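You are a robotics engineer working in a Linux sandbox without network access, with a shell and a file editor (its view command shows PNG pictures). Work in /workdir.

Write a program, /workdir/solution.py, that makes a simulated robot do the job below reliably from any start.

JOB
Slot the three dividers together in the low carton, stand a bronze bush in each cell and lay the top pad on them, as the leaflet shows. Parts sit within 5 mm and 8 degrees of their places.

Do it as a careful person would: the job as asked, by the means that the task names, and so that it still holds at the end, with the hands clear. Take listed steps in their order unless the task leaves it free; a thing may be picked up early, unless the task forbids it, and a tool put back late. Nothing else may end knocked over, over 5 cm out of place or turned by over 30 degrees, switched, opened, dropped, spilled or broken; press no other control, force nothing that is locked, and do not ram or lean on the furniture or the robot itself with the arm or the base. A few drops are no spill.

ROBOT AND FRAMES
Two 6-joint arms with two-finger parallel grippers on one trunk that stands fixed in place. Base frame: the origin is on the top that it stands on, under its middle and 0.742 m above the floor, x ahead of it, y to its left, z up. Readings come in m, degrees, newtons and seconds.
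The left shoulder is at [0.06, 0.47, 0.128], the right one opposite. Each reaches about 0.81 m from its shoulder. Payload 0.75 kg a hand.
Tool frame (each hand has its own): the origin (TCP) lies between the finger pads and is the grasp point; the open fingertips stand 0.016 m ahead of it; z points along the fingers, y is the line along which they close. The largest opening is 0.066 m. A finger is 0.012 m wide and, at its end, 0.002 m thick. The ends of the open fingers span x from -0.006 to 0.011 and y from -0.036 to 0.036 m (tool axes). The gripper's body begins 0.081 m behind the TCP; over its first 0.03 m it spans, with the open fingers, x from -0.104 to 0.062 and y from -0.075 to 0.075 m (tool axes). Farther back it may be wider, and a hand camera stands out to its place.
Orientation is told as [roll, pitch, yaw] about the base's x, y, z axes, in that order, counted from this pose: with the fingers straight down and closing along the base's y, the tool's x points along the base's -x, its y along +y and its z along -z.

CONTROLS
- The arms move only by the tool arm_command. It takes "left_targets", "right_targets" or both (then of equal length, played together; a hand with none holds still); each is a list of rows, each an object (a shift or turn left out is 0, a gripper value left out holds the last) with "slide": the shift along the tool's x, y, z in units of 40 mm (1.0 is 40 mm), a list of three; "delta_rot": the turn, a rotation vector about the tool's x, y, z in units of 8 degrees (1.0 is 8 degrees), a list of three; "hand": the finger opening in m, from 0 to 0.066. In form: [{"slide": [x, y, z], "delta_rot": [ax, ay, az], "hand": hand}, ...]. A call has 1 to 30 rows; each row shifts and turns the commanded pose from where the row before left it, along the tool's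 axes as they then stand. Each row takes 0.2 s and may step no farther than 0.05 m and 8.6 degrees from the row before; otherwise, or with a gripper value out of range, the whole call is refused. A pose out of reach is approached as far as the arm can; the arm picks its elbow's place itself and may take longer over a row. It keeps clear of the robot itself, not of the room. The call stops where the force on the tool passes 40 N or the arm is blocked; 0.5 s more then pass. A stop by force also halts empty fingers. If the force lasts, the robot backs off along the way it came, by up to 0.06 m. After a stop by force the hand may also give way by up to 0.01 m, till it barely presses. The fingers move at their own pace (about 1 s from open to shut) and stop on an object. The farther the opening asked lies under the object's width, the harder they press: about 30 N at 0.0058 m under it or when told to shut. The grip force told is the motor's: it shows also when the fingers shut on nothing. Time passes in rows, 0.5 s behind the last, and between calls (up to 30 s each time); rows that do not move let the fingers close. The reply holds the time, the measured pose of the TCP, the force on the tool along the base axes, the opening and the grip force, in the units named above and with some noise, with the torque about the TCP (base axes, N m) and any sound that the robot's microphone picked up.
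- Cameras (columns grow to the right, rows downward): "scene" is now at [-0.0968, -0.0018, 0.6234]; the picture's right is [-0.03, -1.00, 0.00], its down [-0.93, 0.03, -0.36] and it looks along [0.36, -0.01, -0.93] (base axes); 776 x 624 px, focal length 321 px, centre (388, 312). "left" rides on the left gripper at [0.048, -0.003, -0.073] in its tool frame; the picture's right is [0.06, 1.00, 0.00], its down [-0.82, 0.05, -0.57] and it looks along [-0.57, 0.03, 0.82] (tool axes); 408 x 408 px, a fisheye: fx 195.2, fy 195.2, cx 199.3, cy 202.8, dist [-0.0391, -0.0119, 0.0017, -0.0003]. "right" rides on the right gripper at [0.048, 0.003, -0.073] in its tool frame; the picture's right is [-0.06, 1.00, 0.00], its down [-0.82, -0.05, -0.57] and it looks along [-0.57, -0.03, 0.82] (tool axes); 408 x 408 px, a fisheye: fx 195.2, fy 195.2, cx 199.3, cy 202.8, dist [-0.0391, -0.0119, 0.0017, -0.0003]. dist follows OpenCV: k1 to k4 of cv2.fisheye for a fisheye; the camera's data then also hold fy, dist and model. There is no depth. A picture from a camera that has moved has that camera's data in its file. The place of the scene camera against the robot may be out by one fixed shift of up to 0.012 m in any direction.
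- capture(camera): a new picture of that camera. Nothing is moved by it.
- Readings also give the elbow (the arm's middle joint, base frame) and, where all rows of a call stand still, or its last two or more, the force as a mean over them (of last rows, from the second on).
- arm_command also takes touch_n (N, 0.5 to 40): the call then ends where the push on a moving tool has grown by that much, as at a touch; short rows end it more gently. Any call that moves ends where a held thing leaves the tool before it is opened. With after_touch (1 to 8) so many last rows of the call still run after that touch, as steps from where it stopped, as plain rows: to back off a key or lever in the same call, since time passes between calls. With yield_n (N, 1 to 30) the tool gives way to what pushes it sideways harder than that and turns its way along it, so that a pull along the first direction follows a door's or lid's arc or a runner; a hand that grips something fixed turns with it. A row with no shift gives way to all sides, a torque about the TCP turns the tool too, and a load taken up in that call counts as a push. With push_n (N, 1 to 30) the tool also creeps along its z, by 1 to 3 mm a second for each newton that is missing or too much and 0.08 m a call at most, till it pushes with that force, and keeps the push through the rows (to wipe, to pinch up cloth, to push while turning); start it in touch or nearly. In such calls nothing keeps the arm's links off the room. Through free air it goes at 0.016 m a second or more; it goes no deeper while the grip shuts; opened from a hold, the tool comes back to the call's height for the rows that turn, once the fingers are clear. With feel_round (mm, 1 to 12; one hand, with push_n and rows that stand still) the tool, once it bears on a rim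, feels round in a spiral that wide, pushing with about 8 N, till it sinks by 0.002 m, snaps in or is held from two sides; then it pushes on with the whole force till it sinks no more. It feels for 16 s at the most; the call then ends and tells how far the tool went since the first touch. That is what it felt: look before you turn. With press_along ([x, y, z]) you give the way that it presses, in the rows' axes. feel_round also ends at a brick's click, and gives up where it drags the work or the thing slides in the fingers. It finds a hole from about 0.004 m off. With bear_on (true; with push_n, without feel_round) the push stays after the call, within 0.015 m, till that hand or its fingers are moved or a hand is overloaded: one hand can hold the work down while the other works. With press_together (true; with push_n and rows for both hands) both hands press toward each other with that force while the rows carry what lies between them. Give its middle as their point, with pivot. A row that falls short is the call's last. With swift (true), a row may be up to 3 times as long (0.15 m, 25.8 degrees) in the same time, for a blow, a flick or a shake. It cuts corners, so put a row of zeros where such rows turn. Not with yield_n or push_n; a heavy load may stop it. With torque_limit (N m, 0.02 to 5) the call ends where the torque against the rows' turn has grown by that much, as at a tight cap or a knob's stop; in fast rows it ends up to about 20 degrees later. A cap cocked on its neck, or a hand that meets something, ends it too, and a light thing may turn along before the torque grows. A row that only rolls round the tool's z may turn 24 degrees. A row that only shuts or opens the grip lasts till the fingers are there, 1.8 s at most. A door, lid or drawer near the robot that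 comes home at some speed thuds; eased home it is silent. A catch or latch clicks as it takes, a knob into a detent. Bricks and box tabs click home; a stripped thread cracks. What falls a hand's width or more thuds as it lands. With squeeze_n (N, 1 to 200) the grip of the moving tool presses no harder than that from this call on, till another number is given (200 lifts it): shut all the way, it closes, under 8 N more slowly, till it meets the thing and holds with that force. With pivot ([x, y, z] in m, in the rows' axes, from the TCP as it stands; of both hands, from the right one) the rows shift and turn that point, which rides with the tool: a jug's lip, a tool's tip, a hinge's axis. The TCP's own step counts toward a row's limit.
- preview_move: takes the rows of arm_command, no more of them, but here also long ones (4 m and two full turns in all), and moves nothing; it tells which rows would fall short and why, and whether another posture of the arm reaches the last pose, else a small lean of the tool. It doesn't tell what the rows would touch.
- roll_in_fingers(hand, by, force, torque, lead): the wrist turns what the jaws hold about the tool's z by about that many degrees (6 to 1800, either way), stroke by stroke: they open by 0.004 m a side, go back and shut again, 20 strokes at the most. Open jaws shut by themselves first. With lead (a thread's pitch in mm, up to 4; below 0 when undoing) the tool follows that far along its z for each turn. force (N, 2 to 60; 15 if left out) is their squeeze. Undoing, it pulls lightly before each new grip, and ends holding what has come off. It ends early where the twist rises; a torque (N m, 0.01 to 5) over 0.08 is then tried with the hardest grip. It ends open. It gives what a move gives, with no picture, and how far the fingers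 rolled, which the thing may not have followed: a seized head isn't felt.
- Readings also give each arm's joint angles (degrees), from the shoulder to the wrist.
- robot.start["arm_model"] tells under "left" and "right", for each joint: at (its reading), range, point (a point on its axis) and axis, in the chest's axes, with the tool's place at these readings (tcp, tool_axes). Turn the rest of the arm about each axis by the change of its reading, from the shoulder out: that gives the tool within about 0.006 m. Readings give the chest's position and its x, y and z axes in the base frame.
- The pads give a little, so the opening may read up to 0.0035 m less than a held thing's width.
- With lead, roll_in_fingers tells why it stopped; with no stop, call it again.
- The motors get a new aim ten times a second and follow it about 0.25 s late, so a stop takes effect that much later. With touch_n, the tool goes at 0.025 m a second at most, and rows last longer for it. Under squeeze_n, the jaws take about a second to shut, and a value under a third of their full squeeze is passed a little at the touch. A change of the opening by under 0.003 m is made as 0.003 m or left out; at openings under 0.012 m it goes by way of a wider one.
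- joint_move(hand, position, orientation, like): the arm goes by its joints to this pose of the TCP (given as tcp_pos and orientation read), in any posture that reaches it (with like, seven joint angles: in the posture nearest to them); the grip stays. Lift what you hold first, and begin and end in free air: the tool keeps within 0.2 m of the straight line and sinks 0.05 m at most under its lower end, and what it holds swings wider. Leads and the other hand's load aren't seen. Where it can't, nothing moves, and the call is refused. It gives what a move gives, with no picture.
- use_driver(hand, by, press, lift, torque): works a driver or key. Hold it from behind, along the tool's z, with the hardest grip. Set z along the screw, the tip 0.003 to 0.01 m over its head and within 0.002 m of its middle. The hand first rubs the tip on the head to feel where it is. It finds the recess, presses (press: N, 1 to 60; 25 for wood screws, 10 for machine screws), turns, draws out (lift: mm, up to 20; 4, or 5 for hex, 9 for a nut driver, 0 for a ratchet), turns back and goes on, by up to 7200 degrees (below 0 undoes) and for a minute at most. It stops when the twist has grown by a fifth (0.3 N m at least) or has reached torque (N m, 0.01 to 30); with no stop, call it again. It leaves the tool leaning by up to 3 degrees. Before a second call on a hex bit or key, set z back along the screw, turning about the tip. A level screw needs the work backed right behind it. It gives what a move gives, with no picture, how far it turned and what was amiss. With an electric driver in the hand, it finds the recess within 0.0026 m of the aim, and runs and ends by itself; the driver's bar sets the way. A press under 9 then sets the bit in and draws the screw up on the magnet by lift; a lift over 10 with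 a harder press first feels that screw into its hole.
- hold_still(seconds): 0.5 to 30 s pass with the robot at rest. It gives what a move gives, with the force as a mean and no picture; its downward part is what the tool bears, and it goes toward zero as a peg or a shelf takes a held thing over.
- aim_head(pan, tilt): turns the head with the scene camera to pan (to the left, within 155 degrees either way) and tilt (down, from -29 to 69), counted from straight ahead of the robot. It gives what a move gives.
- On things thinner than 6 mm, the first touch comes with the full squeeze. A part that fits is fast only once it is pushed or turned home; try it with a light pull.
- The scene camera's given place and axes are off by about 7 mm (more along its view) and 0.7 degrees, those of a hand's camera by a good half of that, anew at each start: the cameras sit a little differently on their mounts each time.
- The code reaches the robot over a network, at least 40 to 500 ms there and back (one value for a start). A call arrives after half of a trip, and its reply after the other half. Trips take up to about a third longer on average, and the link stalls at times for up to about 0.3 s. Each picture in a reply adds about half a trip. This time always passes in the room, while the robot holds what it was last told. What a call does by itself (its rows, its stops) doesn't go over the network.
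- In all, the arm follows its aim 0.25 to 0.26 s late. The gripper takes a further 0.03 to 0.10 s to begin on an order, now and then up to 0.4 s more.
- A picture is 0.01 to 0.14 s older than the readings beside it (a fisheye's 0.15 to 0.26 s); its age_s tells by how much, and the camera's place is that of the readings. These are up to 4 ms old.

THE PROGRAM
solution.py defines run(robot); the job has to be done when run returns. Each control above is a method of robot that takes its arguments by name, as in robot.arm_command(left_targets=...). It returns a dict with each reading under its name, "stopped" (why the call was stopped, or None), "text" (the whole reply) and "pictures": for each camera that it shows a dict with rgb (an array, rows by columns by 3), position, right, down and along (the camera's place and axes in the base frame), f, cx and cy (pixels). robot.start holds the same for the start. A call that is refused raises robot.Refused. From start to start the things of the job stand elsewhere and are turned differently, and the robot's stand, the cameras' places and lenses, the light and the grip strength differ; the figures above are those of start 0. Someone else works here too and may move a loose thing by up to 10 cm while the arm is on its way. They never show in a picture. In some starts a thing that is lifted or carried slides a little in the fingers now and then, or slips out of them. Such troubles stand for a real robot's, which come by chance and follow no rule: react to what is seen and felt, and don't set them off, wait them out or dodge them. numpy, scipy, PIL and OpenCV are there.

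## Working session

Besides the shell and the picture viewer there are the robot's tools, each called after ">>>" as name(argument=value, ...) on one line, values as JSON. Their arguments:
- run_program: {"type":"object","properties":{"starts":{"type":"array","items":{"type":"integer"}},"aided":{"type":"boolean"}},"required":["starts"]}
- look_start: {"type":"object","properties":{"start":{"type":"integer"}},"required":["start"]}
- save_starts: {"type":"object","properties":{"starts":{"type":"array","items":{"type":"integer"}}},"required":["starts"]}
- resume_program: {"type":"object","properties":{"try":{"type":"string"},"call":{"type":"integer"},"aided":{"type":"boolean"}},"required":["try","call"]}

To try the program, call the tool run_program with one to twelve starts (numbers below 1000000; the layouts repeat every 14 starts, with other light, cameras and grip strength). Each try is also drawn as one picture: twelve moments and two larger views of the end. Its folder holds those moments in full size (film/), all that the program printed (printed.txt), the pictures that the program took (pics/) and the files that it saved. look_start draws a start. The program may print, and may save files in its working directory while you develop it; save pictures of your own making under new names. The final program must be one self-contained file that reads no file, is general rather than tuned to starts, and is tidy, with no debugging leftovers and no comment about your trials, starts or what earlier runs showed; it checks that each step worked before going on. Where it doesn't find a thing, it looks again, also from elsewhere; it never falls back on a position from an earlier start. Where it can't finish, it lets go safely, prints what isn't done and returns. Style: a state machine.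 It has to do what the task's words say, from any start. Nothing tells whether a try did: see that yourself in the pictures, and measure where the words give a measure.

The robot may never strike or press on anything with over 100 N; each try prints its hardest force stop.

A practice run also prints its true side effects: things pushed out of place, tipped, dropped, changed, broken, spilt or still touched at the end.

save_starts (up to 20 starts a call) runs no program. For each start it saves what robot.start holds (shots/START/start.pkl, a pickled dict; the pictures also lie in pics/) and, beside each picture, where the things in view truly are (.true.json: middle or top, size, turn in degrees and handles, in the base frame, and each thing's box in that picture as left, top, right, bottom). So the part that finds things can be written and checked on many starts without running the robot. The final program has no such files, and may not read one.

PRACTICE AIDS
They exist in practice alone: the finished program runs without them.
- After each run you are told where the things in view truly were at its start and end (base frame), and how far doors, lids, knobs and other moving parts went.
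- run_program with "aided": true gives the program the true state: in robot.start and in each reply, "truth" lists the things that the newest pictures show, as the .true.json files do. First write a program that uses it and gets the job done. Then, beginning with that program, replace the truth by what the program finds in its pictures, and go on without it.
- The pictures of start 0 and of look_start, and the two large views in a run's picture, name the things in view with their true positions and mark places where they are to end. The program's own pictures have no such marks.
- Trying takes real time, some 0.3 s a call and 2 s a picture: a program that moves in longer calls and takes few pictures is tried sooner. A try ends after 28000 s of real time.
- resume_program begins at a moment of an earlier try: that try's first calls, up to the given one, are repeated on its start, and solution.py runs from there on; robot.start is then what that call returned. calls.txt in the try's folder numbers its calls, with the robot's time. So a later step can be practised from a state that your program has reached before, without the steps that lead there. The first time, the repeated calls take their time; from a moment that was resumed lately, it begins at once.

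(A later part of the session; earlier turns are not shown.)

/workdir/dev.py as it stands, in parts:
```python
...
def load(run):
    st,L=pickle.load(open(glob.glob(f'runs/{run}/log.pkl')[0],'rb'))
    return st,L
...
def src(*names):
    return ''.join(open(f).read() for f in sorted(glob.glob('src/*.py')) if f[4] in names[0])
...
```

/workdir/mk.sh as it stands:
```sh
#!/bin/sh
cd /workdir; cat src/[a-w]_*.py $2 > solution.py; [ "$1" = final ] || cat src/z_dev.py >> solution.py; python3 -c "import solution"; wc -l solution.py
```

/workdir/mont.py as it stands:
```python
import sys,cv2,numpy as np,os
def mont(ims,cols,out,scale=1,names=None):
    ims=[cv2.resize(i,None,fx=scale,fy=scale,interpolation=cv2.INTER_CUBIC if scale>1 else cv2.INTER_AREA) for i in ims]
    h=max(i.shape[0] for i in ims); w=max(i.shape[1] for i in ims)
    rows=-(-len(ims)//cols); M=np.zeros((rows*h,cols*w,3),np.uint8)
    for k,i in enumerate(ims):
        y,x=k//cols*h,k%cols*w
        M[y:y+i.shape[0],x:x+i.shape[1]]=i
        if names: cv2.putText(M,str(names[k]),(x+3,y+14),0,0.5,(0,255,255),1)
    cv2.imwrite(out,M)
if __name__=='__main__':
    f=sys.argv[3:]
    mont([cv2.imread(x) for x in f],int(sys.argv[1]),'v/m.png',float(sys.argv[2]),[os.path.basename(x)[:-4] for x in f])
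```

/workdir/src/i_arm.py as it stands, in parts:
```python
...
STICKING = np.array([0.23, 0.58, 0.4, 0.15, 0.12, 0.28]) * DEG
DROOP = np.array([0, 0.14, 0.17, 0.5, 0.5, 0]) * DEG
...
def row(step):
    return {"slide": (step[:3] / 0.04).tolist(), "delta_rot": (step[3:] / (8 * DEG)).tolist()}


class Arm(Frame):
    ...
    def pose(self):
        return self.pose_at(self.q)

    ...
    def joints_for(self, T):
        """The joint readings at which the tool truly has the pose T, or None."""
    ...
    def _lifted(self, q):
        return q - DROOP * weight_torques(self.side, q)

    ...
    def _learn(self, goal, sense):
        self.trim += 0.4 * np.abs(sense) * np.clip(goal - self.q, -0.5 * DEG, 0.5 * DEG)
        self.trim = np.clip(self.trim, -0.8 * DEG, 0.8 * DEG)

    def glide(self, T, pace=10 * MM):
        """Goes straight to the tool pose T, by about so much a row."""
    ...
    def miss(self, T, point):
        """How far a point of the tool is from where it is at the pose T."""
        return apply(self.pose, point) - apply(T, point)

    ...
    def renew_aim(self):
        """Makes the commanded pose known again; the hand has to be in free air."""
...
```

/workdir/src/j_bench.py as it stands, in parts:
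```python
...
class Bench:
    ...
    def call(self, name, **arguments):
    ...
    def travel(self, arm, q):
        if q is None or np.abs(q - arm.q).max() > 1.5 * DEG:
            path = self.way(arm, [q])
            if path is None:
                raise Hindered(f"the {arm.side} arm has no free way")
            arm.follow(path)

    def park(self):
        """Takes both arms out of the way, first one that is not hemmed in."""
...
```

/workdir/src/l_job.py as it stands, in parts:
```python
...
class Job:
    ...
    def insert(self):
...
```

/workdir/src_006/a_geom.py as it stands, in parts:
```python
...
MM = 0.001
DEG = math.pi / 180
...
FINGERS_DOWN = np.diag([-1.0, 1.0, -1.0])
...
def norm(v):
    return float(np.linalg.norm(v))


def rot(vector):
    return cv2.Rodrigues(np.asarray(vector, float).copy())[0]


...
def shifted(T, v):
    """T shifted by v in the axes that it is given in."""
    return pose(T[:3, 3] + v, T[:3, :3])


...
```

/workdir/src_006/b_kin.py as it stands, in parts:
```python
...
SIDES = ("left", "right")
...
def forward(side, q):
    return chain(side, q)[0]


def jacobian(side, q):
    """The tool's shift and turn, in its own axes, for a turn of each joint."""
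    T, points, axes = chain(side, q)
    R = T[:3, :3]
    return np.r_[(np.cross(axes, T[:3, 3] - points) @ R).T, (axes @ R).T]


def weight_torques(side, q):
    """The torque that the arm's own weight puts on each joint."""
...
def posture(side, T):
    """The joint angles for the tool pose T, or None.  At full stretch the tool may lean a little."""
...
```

View /workdir/v/m.png

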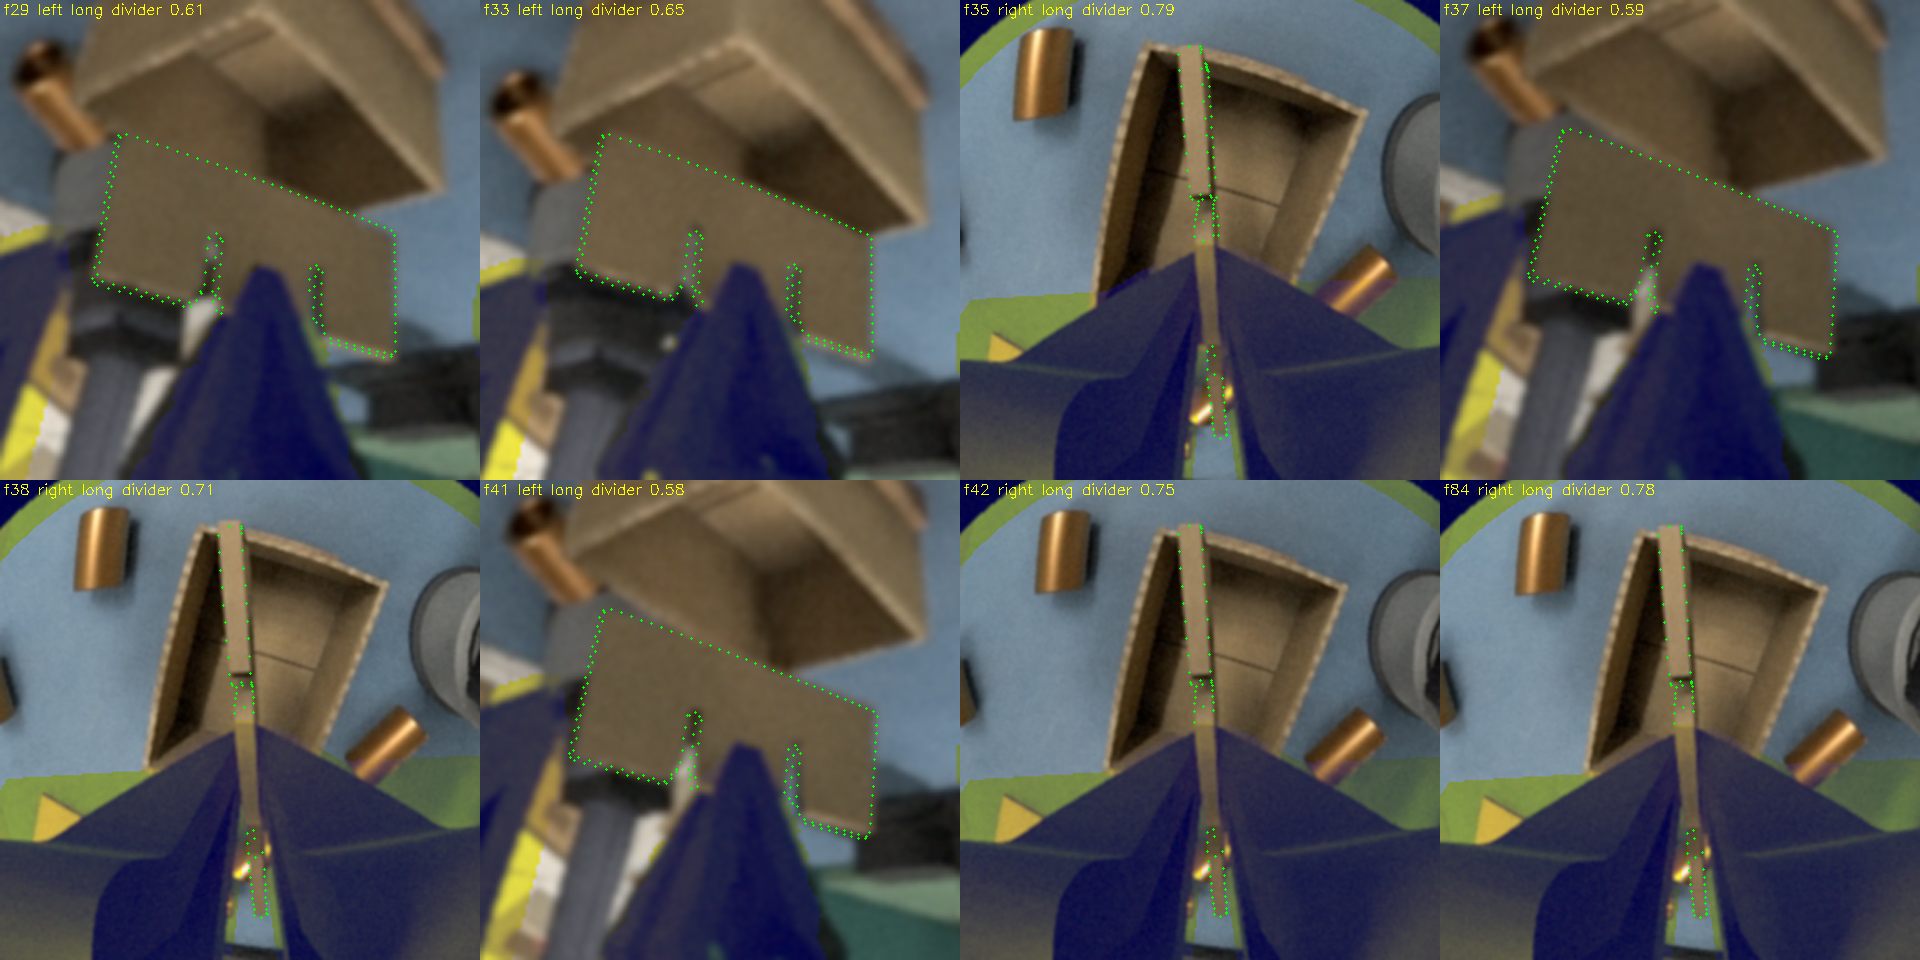

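```bash
cd /workdir && cat > t22.py <<'E'
from dev import *
exec(src('abcdefghi'))
import sys
def tab(run):
    M=pickle.load(open(f'{run}/mov.pkl','rb'))
    for m in M:
        m['cmd']=m['goal']-DROOP*weight_torques(m['side'],m['goal'])+m['trim']+STICKING*m['sense']; m['e']=(m['cmd']-m['q'])/DEG; m['dq']=(m['q']-m['q0'])/DEG; m['tau']=weight_torques(m['side'],m['q'])
    return M
if __name__=='__main__':
  for m in tab('runs/009_start3')[-18:]:
    if m['side']=='right': print(m['call'],'want',(m['goal']-m['q0'])[[1,2,4]]/DEG,'dq',m['dq'][[1,2,4]],'cmd-q',m['e'][[1,2,4]],'trim',m['trim'][[1,2,4]]/DEG,'tau',m['tau'][[1,2]])
  for run in sorted(glob.glob('runs/00[79]*')):
    M=tab(run)
    for side in SIDES:
        o=[]
        for j in range(6):
            S=[m for m in M if m['side']==side and abs(m['sense'][j])>.99 and m['dq'][j]*m['sense'][j]>0.12 and m['w']!=0.0293]
            if len(S)<20: continue
            A=np.array([[m['sense'][j],-m['tau'][j],m['sense'][j]*(abs(m['tau'][j])-3)*(j==1),m['sense'][j]*(abs(m['dq'][j])>2)] for m in S]); e=np.array([m['e'][j] for m in S]); x=np.linalg.solve(A.T@A+1e-3*np.eye(4),A.T@e)
            o.append(f"F{x[0]:.2f}{x[3]:+.2f} d{x[1]:.2f}"+(f" k{x[2]:.2f}" if j==1 else '')+f" r{np.std(e-A@x):.2f} |")
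        print(run[5:],side[0],*o)
E
python3 t22.py
```

```text
56 want [-11.71  18.63 -29.06] dq [-11.13  17.89 -28.58] cmd-q [-2.14  0.49 -0.8 ] trim [-0.   -0.01  0.  ] tau [6.99 3.76]
59 want [-41.18  24.5   41.93] dq [-41.31  24.28  41.99] cmd-q [-0.82  0.03 -0.  ] trim [-0.02  0.02 -0.02] tau [2.48 3.54]
63 want [ 16.27   9.89 -26.74] dq [ 16.44   9.82 -26.67] cmd-q [-0.14 -0.07 -0.25] trim [ 0.01  0.02 -0.01] tau [4.01 3.3 ]
65 want [ 3.17  3.26 -6.65] dq [ 3.43  2.88 -6.33] cmd-q [-0.32  0.3  -0.52] trim [-0.05  0.04 -0.03] tau [4.21 3.14]
68 want [ 0.23  1.03 -1.54] dq [ 0.24  0.89 -1.36] cmd-q [-0.17  0.2  -0.5 ] trim [-0.15  0.19 -0.15] tau [4.21 3.1 ]
69 want [ 2.51  2.37 -4.98] dq [ 2.57  2.25 -4.82] cmd-q [-0.22  0.23 -0.53] trim [-0.13  0.21 -0.19] tau [4.33 2.95]
71 want [ 0.29  0.62 -1.09] dq [ 0.51  0.6  -1.11] cmd-q [-0.4   0.17 -0.41] trim [-0.15  0.25 -0.25] tau [4.35 2.91]
73 want [-2.2  -1.78  4.01] dq [-2.42 -1.65  3.89] cmd-q [-1.17 -0.82 -0.03] trim [-0.21  0.23 -0.22] tau [4.23 3.04]
74 want [-4.47 -6.26 11.02] dq [-4.71 -6.37 11.22] cmd-q [-1.   -0.73 -0.25] trim [-0.09  0.13 -0.12] tau [4.02 3.33]
78 want [ 46.27 -67.21  21.75] dq [ 47.08 -68.79  22.74] cmd-q [-1.42  0.6  -0.94] trim [ 0.    0.02 -0.02] tau [8.52 3.54]
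84 want [-0.04  0.91 -0.4 ] dq [-0.02  0.32 -0.38] cmd-q [-1.58  0.6  -0.39] trim [-0.19  0.21 -0.22] tau [8.52 3.54]
85 want [-0.04  1.31 -0.73] dq [ 0.03  0.71 -0.58] cmd-q [-1.6   0.8  -0.52] trim [-0.19  0.4  -0.21] tau [8.52 3.54]
86 want [-0.07  1.3  -0.84] dq [-0.06  1.75 -1.26] cmd-q [-1.64 -0.07 -0.01] trim [-0.19  0.57 -0.26] tau [8.51 3.53]
89 want [ 0.34  0.4  -0.5 ] dq [ 0.33  0.18 -0.26] cmd-q [-0.79  0.41 -0.49] trim [-0.19  0.39 -0.1 ] tau [8.53 3.53]
90 want [ 0.05  0.96 -1.01] dq [ 0.08  0.05 -0.31] cmd-q [-1.2   1.17 -1.05] trim [-0.18  0.46 -0.18] tau [8.54 3.53]
91 want [ 0.06 -3.93  3.87] dq [ 0.11 -3.53  3.42] cmd-q [-1.17 -0.83  0.19] trim [-0.16  0.58 -0.33] tau [8.54 3.53]
92 want [ 0.14 -2.48  2.34] dq [ 0.29 -2.75  2.43] cmd-q [-0.95 -0.35 -0.15] trim [-0.15  0.38 -0.14] tau [8.56 3.52]
007_start0 l F0.28+0.02 d0.00 r0.15 | F0.52-0.01 d0.15 k0.05 r0.20 | F0.36+0.11 d0.14 r0.25 | F0.19-0.05 d1.26 r0.22 | F0.09-0.03 d-0.08 r0.18 | F0.37-0.04 d0.13 r0.29 |
007_start0 r F0.22+0.03 d0.00 r0.34 | F0.30+0.09 d0.17 k0.10 r0.20 | F0.51-0.02 d0.13 r0.25 | F0.05+0.19 d0.38 r0.13 | F0.22-0.18 d0.45 r0.23 | F0.28-0.14 d-3.11 r0.27 |
007_start1 l
007_start1 r F0.27+0.14 d0.13 k0.10 r0.22 | F0.42+0.01 d0.29 r0.37 | F0.04+0.10 d-0.74 r0.29 | F0.37-0.03 d-1.73 r0.19 |
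007_start4 l F0.35-0.13 d0.00 r0.16 | F0.20+0.09 d0.18 k0.11 r0.19 | F0.48+0.04 d0.16 r0.16 | F0.01+0.09 d0.56 r0.17 | F0.11-0.01 d0.67 r0.19 | F0.07+0.15 d2.10 r0.24 |
007_start4 r F0.22-0.03 d0.00 r0.19 | F0.42-0.03 d0.16 k0.07 r0.15 | F0.44-0.00 d0.14 r0.17 | F0.06+0.02 d0.83 r0.11 | F0.22-0.20 d0.82 r0.20 | F0.32-0.10 d-0.75 r0.18 |
007_start5 l F0.27-0.04 d0.00 r0.21 | F0.54-0.01 d0.15 k0.03 r0.14 | F0.39+0.17 d0.20 r0.24 | F0.17-0.05 d1.08 r0.22 | F0.07-0.00 d0.34 r0.19 | F0.25+0.02 d-14.27 r0.24 |
007_start5 r F0.33-0.05 d0.00 r0.21 | F0.34+0.09 d0.16 k0.10 r0.18 | F0.43+0.06 d0.21 r0.23 | F0.14-0.01 d0.75 r0.16 | F0.03+0.04 d0.53 r0.21 | F0.31-0.03 d-2.93 r0.22 |
009_start14 l F0.23+0.14 d0.00 r0.21 | F0.34-0.02 d0.21 k0.09 r0.21 | F0.47-0.09 d0.11 r0.35 | F0.26-0.07 d1.05 r0.22 | F0.07+0.02 d0.55 r0.28 | F0.34+0.08 d9.43 r0.28 |
009_start14 r F0.32-0.10 d0.00 r0.29 | F0.35-0.04 d0.17 k0.10 r0.18 | F0.50+0.02 d0.20 r0.20 | F0.06+0.38 d-0.14 r0.13 | F0.01+0.13 d-0.77 r0.21 | F0.28-0.02 d-5.87 r0.32 |
009_start15 l
009_start15 r
009_start19 l
009_start19 r F0.40-0.01 d0.16 k0.08 r0.14 | F0.49+0.01 d0.19 r0.11 | F0.13-0.06 d0.44 r0.17 |
009_start2 l
009_start2 r F0.34-0.00 d0.00 r0.21 | F0.35-0.04 d0.17 k0.08 r0.21 | F0.47-0.08 d0.15 r0.23 | F0.12+0.02 d0.99 r0.13 | F0.09+0.05 d-0.32 r0.20 | F0.18+0.10 d-5.37 r0.20 |
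009_start3 l
009_start3 r F0.49-0.27 d0.03 r0.35 | F0.21-0.18 d2.59 r0.28 |
009_start6 l F0.41-0.06 d0.00 r0.20 | F0.55-0.07 d0.18 k0.04 r0.17 | F0.43+0.01 d0.11 r0.31 | F0.20-0.10 d1.54 r0.42 | F0.17-0.17 d0.47 r0.29 | F0.34+0.04 d38.51 r0.38 |
009_start6 r F0.26+0.01 d0.00 r0.20 | F0.39-0.01 d0.15 k0.09 r0.17 | F0.37+0.09 d0.18 r0.20 | F0.11-0.04 d1.05 r0.12 | F0.06+0.08 d0.43 r0.21 | F0.23+0.03 d7.45 r0.21 |
```

```bash
cd /workdir && cat > t23.py <<'E'
from t22 import *
rows=[]
for run in sorted(glob.glob('runs/00[79]*')):
    M=tab(run); st,L=load(run[5:])
    for m in M:
        if m['w']>0.02 and m['w']<0.035: continue
        n,kw,r=L[m['call']-1]; R=kw[m['side']+'_targets']; side=m['side']
        steps=np.array([np.r_[np.array(x['slide'])*.04,np.array(x['delta_rot'])*8*DEG] for x in R])
        J=jacobian(side,m['q']); T=forward(side,m['q'])
        tau=J.T@np.r_[T[:3,:3].T@r[side+'_wrist_force'],T[:3,:3].T@r[side+'_moment']]
        last=np.linalg.solve(J,steps[-1])/DEG
        rows.append(dict(m,tq=tau,last=last,ls=norm(steps[-1,:3])/MM,lr=norm(steps[-1,3:])/DEG,n=len(R),run=run))
for j in range(6):
    S=[m for m in rows if abs(m['sense'][j])>.99 and m['dq'][j]*m['sense'][j]>0.12]
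    tq=np.array([m['tq'][j]*m['sense'][j] for m in S]); e=np.array([(m['e'][j]+DROOP[j]/DEG*m['tau'][j])*m['sense'][j] for m in S]); la=np.array([m['last'][j]*m['sense'][j] for m in S])
    print(j,len(S),'tq',tq.mean().round(2),tq.std().round(2),'e',e.mean().round(2),e.std().round(2),'corr e,tq',np.corrcoef(e,tq)[0,1].round(2),'corr e,last',np.corrcoef(e,la)[0,1].round(2))
im=np.full((900,1500,3),255,np.uint8)
for k,j in enumerate((0,2,5)):
  for m in rows:
    if abs(m['sense'][j])>.99:
        e=(m['e'][j]+DROOP[j]/DEG*m['tau'][j]); s=m['sense'][j]
        cv2.circle(im,(int(k*500+50+np.clip(m['last'][j]*s,-.2,2)*200),int(330-e*s*200)),1,(0,0,255) if m['ls']>2 else (0,160,0) if m['ls']>1 else (255,0,0),-1)
        cv2.circle(im,(int(k*500+250+m['tq'][j]*(150,100,600)[k]),int(670-e*150)),1,(0,0,0),-1)
  cv2.line(im,(k*500+50,330),(k*500+450,330),(0,0,0)); cv2.line(im,(k*500+50,330),(k*500+350,30),(0,0,0))
cv2.imwrite('v/m.png',im)
E
python3 t23.py
```

```text
0 407 tq -0.04 0.24 e 0.27 0.25 corr e,tq 0.07 corr e,last -0.13
1 836 tq -0.22 0.44 e 0.56 0.31 corr e,tq -0.19 corr e,last -0.09
2 923 tq -0.47 0.36 e 0.46 0.33 corr e,tq -0.17 corr e,last 0.16
3 513 tq 0.02 0.12 e 0.16 0.26 corr e,tq 0.02 corr e,last 0.58
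4 986 tq 0.07 0.33 e 0.09 0.26 corr e,tq -0.0 corr e,last 0.27
5 587 tq -0.02 0.02 e 0.32 0.31 corr e,tq -0.01 corr e,last 0.37
```

View /workdir/v/m.png

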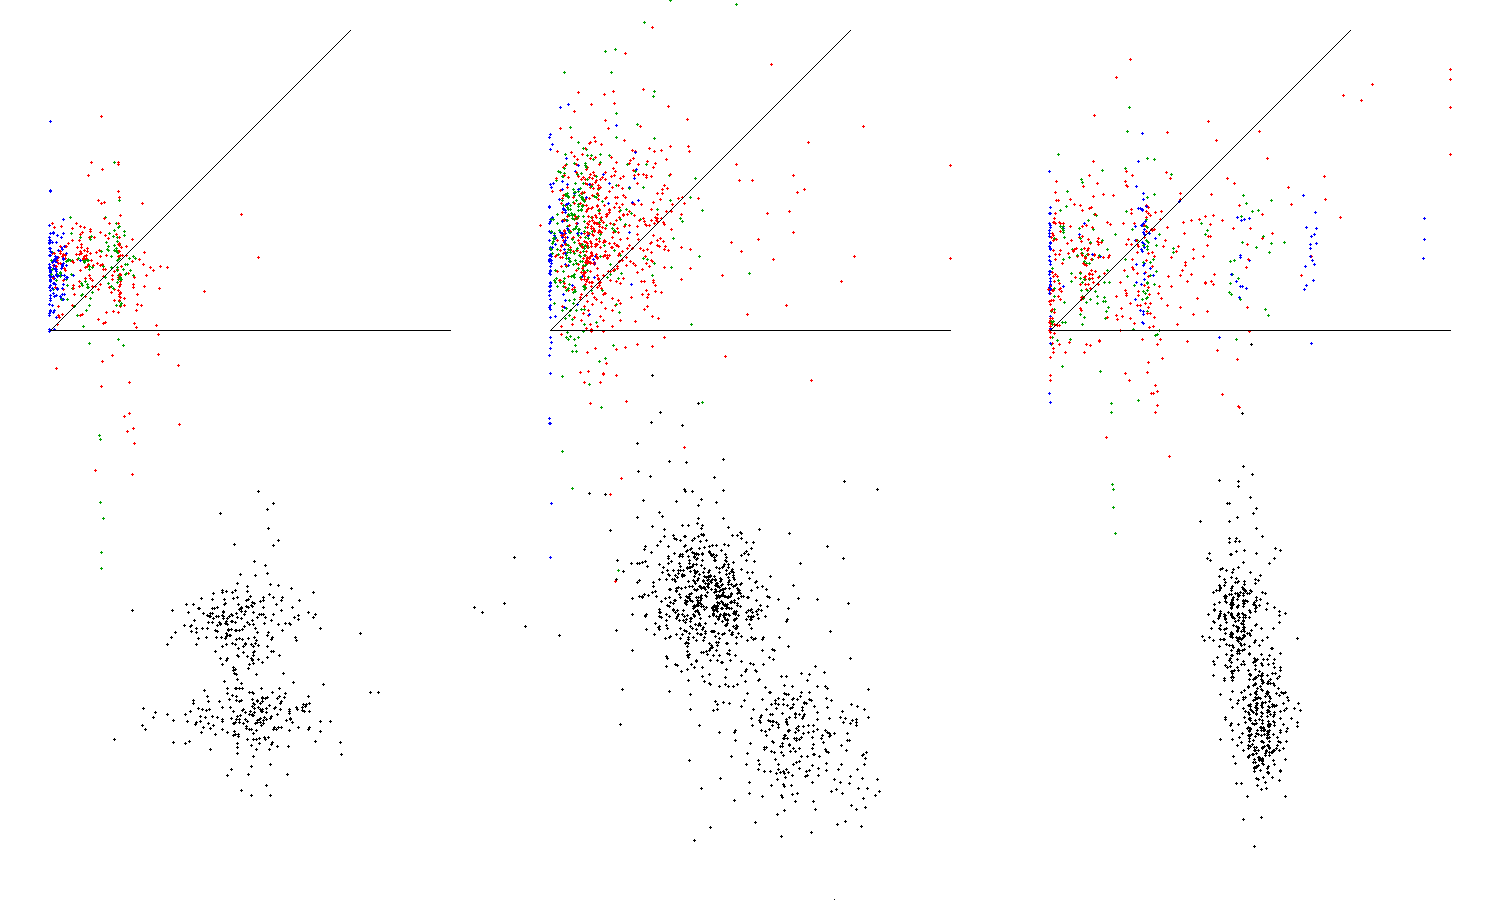

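```bash
cd /workdir && cat > src/x_ik.py <<'E'


def run(robot):
    np.set_printoptions(precision=2)
    bench = Bench(robot); bench.park(); arm = bench.arms[1]
    send = arm._send
    for p in ((0.14, 0.066, 0.2), (0.2, -0.1, 0.2)):
      for mode in ('plain', 'zeros', 'tiny', 'wiggle', 'joint'):
        tiny = np.r_[0.02 * MM, 0, 0, 0, 0, 0]; wig = np.r_[0, 0, 0, 0, 0, 2.5 * DEG]
        extra = {'zeros': [row(np.zeros(6))] * 4, 'tiny': [row(tiny), row(-tiny)] * 3, 'wiggle': [row(wig), row(-wig)]}.get(mode, [])
        arm._send = lambda rows: send(rows + extra)
        bench.park(); arm.renew_aim()
        T = pose(p, rot(Z * 108 * DEG) @ FINGERS_DOWN)
        bench.travel(arm, arm.joints_for(T)); out = []
        for k in range(1, 17):
            U = shifted(T, -Z * k * 4 * MM)
            if mode == 'joint':
                g = arm.joints_for(U); sense = np.clip((g - arm.q) / (0.15 * DEG), -1, 1); q = arm._lifted(g) + arm.trim + STICKING * sense; A = forward('right', q)
                bench.call('joint_move', hand='right', position=A[:3, 3].tolist(), orientation=Rotation.from_matrix(A[:3, :3] @ FINGERS_DOWN).as_euler('xyz', degrees=True).tolist(), like=np.insert(q / DEG, 2, 0).tolist())
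                arm.aim = A; arm._learn(g, sense)
            else:
                arm.glide(U, 2.5 * MM)
            out.append(np.r_[arm.miss(U, (0, 0, 0.05)) / MM, (posture('right', arm.aim) - arm._lifted(arm.q)) / DEG])
        out = np.array(out); print(p, mode, 'rms', np.sqrt((out[:, :3] ** 2).mean(0)), '\n  elbow', out[:, 5], '\n  wrist', out[:, 7], '\n  shoul', out[:, 4])
E
./mk.sh dev src/x_ik.py
```

```text
1763 solution.py
```

>>> run_program(starts=[3], aided=true)

```text
start 3: the program ran to its end; ended at 368 s after 216 calls; force stops 0; side effects: none; picture: runs/010_start3/film.png
truly, at the start (base frame, m): long divider middle [0.253, -0.225, 0.03], turned 78.0 degrees; short divider middle [0.213, -0.217, 0.03], turned 78.0 degrees; short divider middle [0.174, -0.208, 0.03], turned 78.0 degrees; bronze bush middle [0.045, 0.089, 0.009], turned 154.0 degrees; bronze bush middle [0.326, 0.108, 0.009], turned -152.0 degrees; bronze bush middle [0.101, 0.194, 0.009], turned 155.0 degrees; bronze bush middle [0.207, -0.101, 0.009], turned 44.0 degrees; bronze bush middle [0.132, 0.271, 0.009], turned 105.0 degrees; bronze bush middle [0.241, 0.008, 0.009], turned -172.0 degrees; top pad middle [0.248, 0.25, 0.007], turned -19.0 degrees; low carton middle [0.14, 0.057, 0.026], turned 87.0 degrees; divider holder middle [0.213, -0.217, 0.006], turned 78.0 degrees
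truly, at the end (base frame, m): long divider middle [0.253, -0.225, 0.03], turned 78.0 degrees; short divider middle [0.213, -0.217, 0.03], turned 78.0 degrees; short divider middle [0.174, -0.208, 0.03], turned 78.0 degrees; bronze bush middle [0.045, 0.089, 0.009], turned 154.0 degrees; bronze bush middle [0.326, 0.108, 0.009], turned -152.0 degrees; bronze bush middle [0.101, 0.194, 0.009], turned 155.0 degrees; bronze bush middle [0.207, -0.101, 0.009], turned 44.0 degrees; bronze bush middle [0.132, 0.271, 0.009], turned 105.0 degrees; bronze bush middle [0.241, 0.008, 0.009], turned -172.0 degrees; top pad middle [0.248, 0.25, 0.007], turned -19.0 degrees; divider holder middle [0.213, -0.217, 0.006], turned 78.0 degrees; low carton middle [0.14, 0.057, 0.026], turned 87.0 degrees; leaflet middle [-0.182, -0.026, 0.126], turned 92.0 degrees
s [0.67 1.03 2.05] 
  elbow [-0.7  -0.08 -0.52  0.68  0.91 -0.41 -0.23  0.15 -0.42 -0.89 -0.24  0.74  0.45  0.18  0.6   0.47] 
  wrist [ 0.44 -0.11  0.47 -0.13 -0.63  0.37  0.06 -0.25 -0.    0.74  0.01 -0.2  -0.45  0.03 -0.27 -0.14] 
  shoul [ 0.77  0.52 -0.42 -1.02 -1.13 -0.38  0.28 -0.58 -0.41 -0.18 -0.51 -0.65 -0.83 -0.76 -0.89 -0.88]
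(0.14, 0.066, 0.2) joint rms [0.6  0.4  1.49] 
  elbow [-0.88 -0.08  1.12  0.32  0.46  0.2   0.75  0.75  0.81  0.34 -0.08  0.59  0.6   1.3   0.49  0.66] 
  wrist [ 0.6  -0.16 -0.49 -0.   -0.02  0.02 -0.22 -0.29 -0.24  0.07  0.35 -0.24 -0.18 -0.75 -0.05 -0.2 ] 
  shoul [ 1.11  0.5  -1.02 -0.81 -0.85 -0.79 -1.09 -1.08 -1.14 -0.85 -0.42 -0.9  -0.97 -0.96 -0.92 -0.35]
(0.2, -0.1, 0.2) plain rms [0.36 0.69 0.98] 
  elbow [0.77 0.63 0.63 0.83 0.82 0.29 0.32 0.53 0.41 0.03 0.1  0.42 0.49 0.58 0.42 0.46] 
  wrist [-0.22 -0.07  0.07 -0.31 -0.62  0.07 -0.11 -0.16 -0.2   0.27  0.4   0.06 -0.09 -0.18 -0.2  -0.14] 
  shoul [-0.56 -0.23  0.11  0.37  0.29  0.5   0.57  0.39 -0.2   0.49  0.59  0.37 -0.12  0.46  0.56  0.48]
(0.2, -0.1, 0.2) zeros rms [0.66 0.86 1.07] 
  elbow [ 0.9   0.65  0.73  0.45  0.38  0.24  0.51 -0.06  0.24  0.52  0.66  0.52  0.24  0.49  0.47  0.06] 
  wrist [-0.59 -0.23 -0.01  0.05  0.04  0.15 -0.19  0.28 -0.02 -0.26  0.09 -0.12  0.   -0.17 -0.19  0.23] 
  shoul [-0.9  -0.71 -0.32  0.1   0.43  0.47  0.29 -0.27  0.35  0.37  0.36  0.42  0.48  0.41  0.39  0.46]
(0.2, -0.1, 0.2) tiny rms [0.54 0.7  0.95] 
  elbow [ 0.37 -0.04  0.48  0.24  0.58  0.79  0.3   0.44  0.48  0.14  0.29  0.43  0.44  0.69  0.17  0.22] 
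  wrist [-0.04  0.05 -0.41 -0.06 -0.2  -0.5   0.05 -0.01 -0.    0.02  0.01 -0.02  0.12 -0.26  0.14  0.23] 
  shoul [-0.66  0.44  0.55  0.5   0.43 -0.21  0.36  0.51  0.37  0.43  0.65  0.56  0.45  0.24  0.72  0.6 ]
(0.2, -0.1, 0.2) wiggle rms [0.5  0.59 0.69] 
  elbow [0.35 0.42 0.1  0.48 0.21 0.34 0.52 0.48 0.49 0.51 0.66 0.15 0.16 0.25 0.24 0.  ] 
  wrist [ 0.18 -0.02  0.27 -0.02  0.22 -0.02 -0.2  -0.24 -0.15 -0.21 -0.12  0.07  0.16 -0.01 -0.07  0.03] 
  shoul [-0.66 -0.33  0.08  0.31 -0.5  -0.03  0.33  0.01  0.38  0.3   0.31  0.24  0.61  0.56  0.5   0.55]
(0.2, -0.1, 0.2) joint rms [0.48 0.33 0.58] 
  elbow [0.71 0.36 0.41 0.5  0.75 0.65 0.54 0.52 0.51 0.43 0.52 0.45 0.46 0.36 0.57 0.65] 
  wrist [-0.32  0.09 -0.05 -0.05 -0.55 -0.23 -0.15 -0.09 -0.1   0.04 -0.04 -0.09  0.03 -0.02 -0.2  -0.17] 
  shoul [-0.83 -0.4   0.5   0.41  0.12  0.38  0.04  0.49  0.51  0.47  0.49  0.5   0.48  0.53  0.47  0.34]
cpu 1.765267291
```

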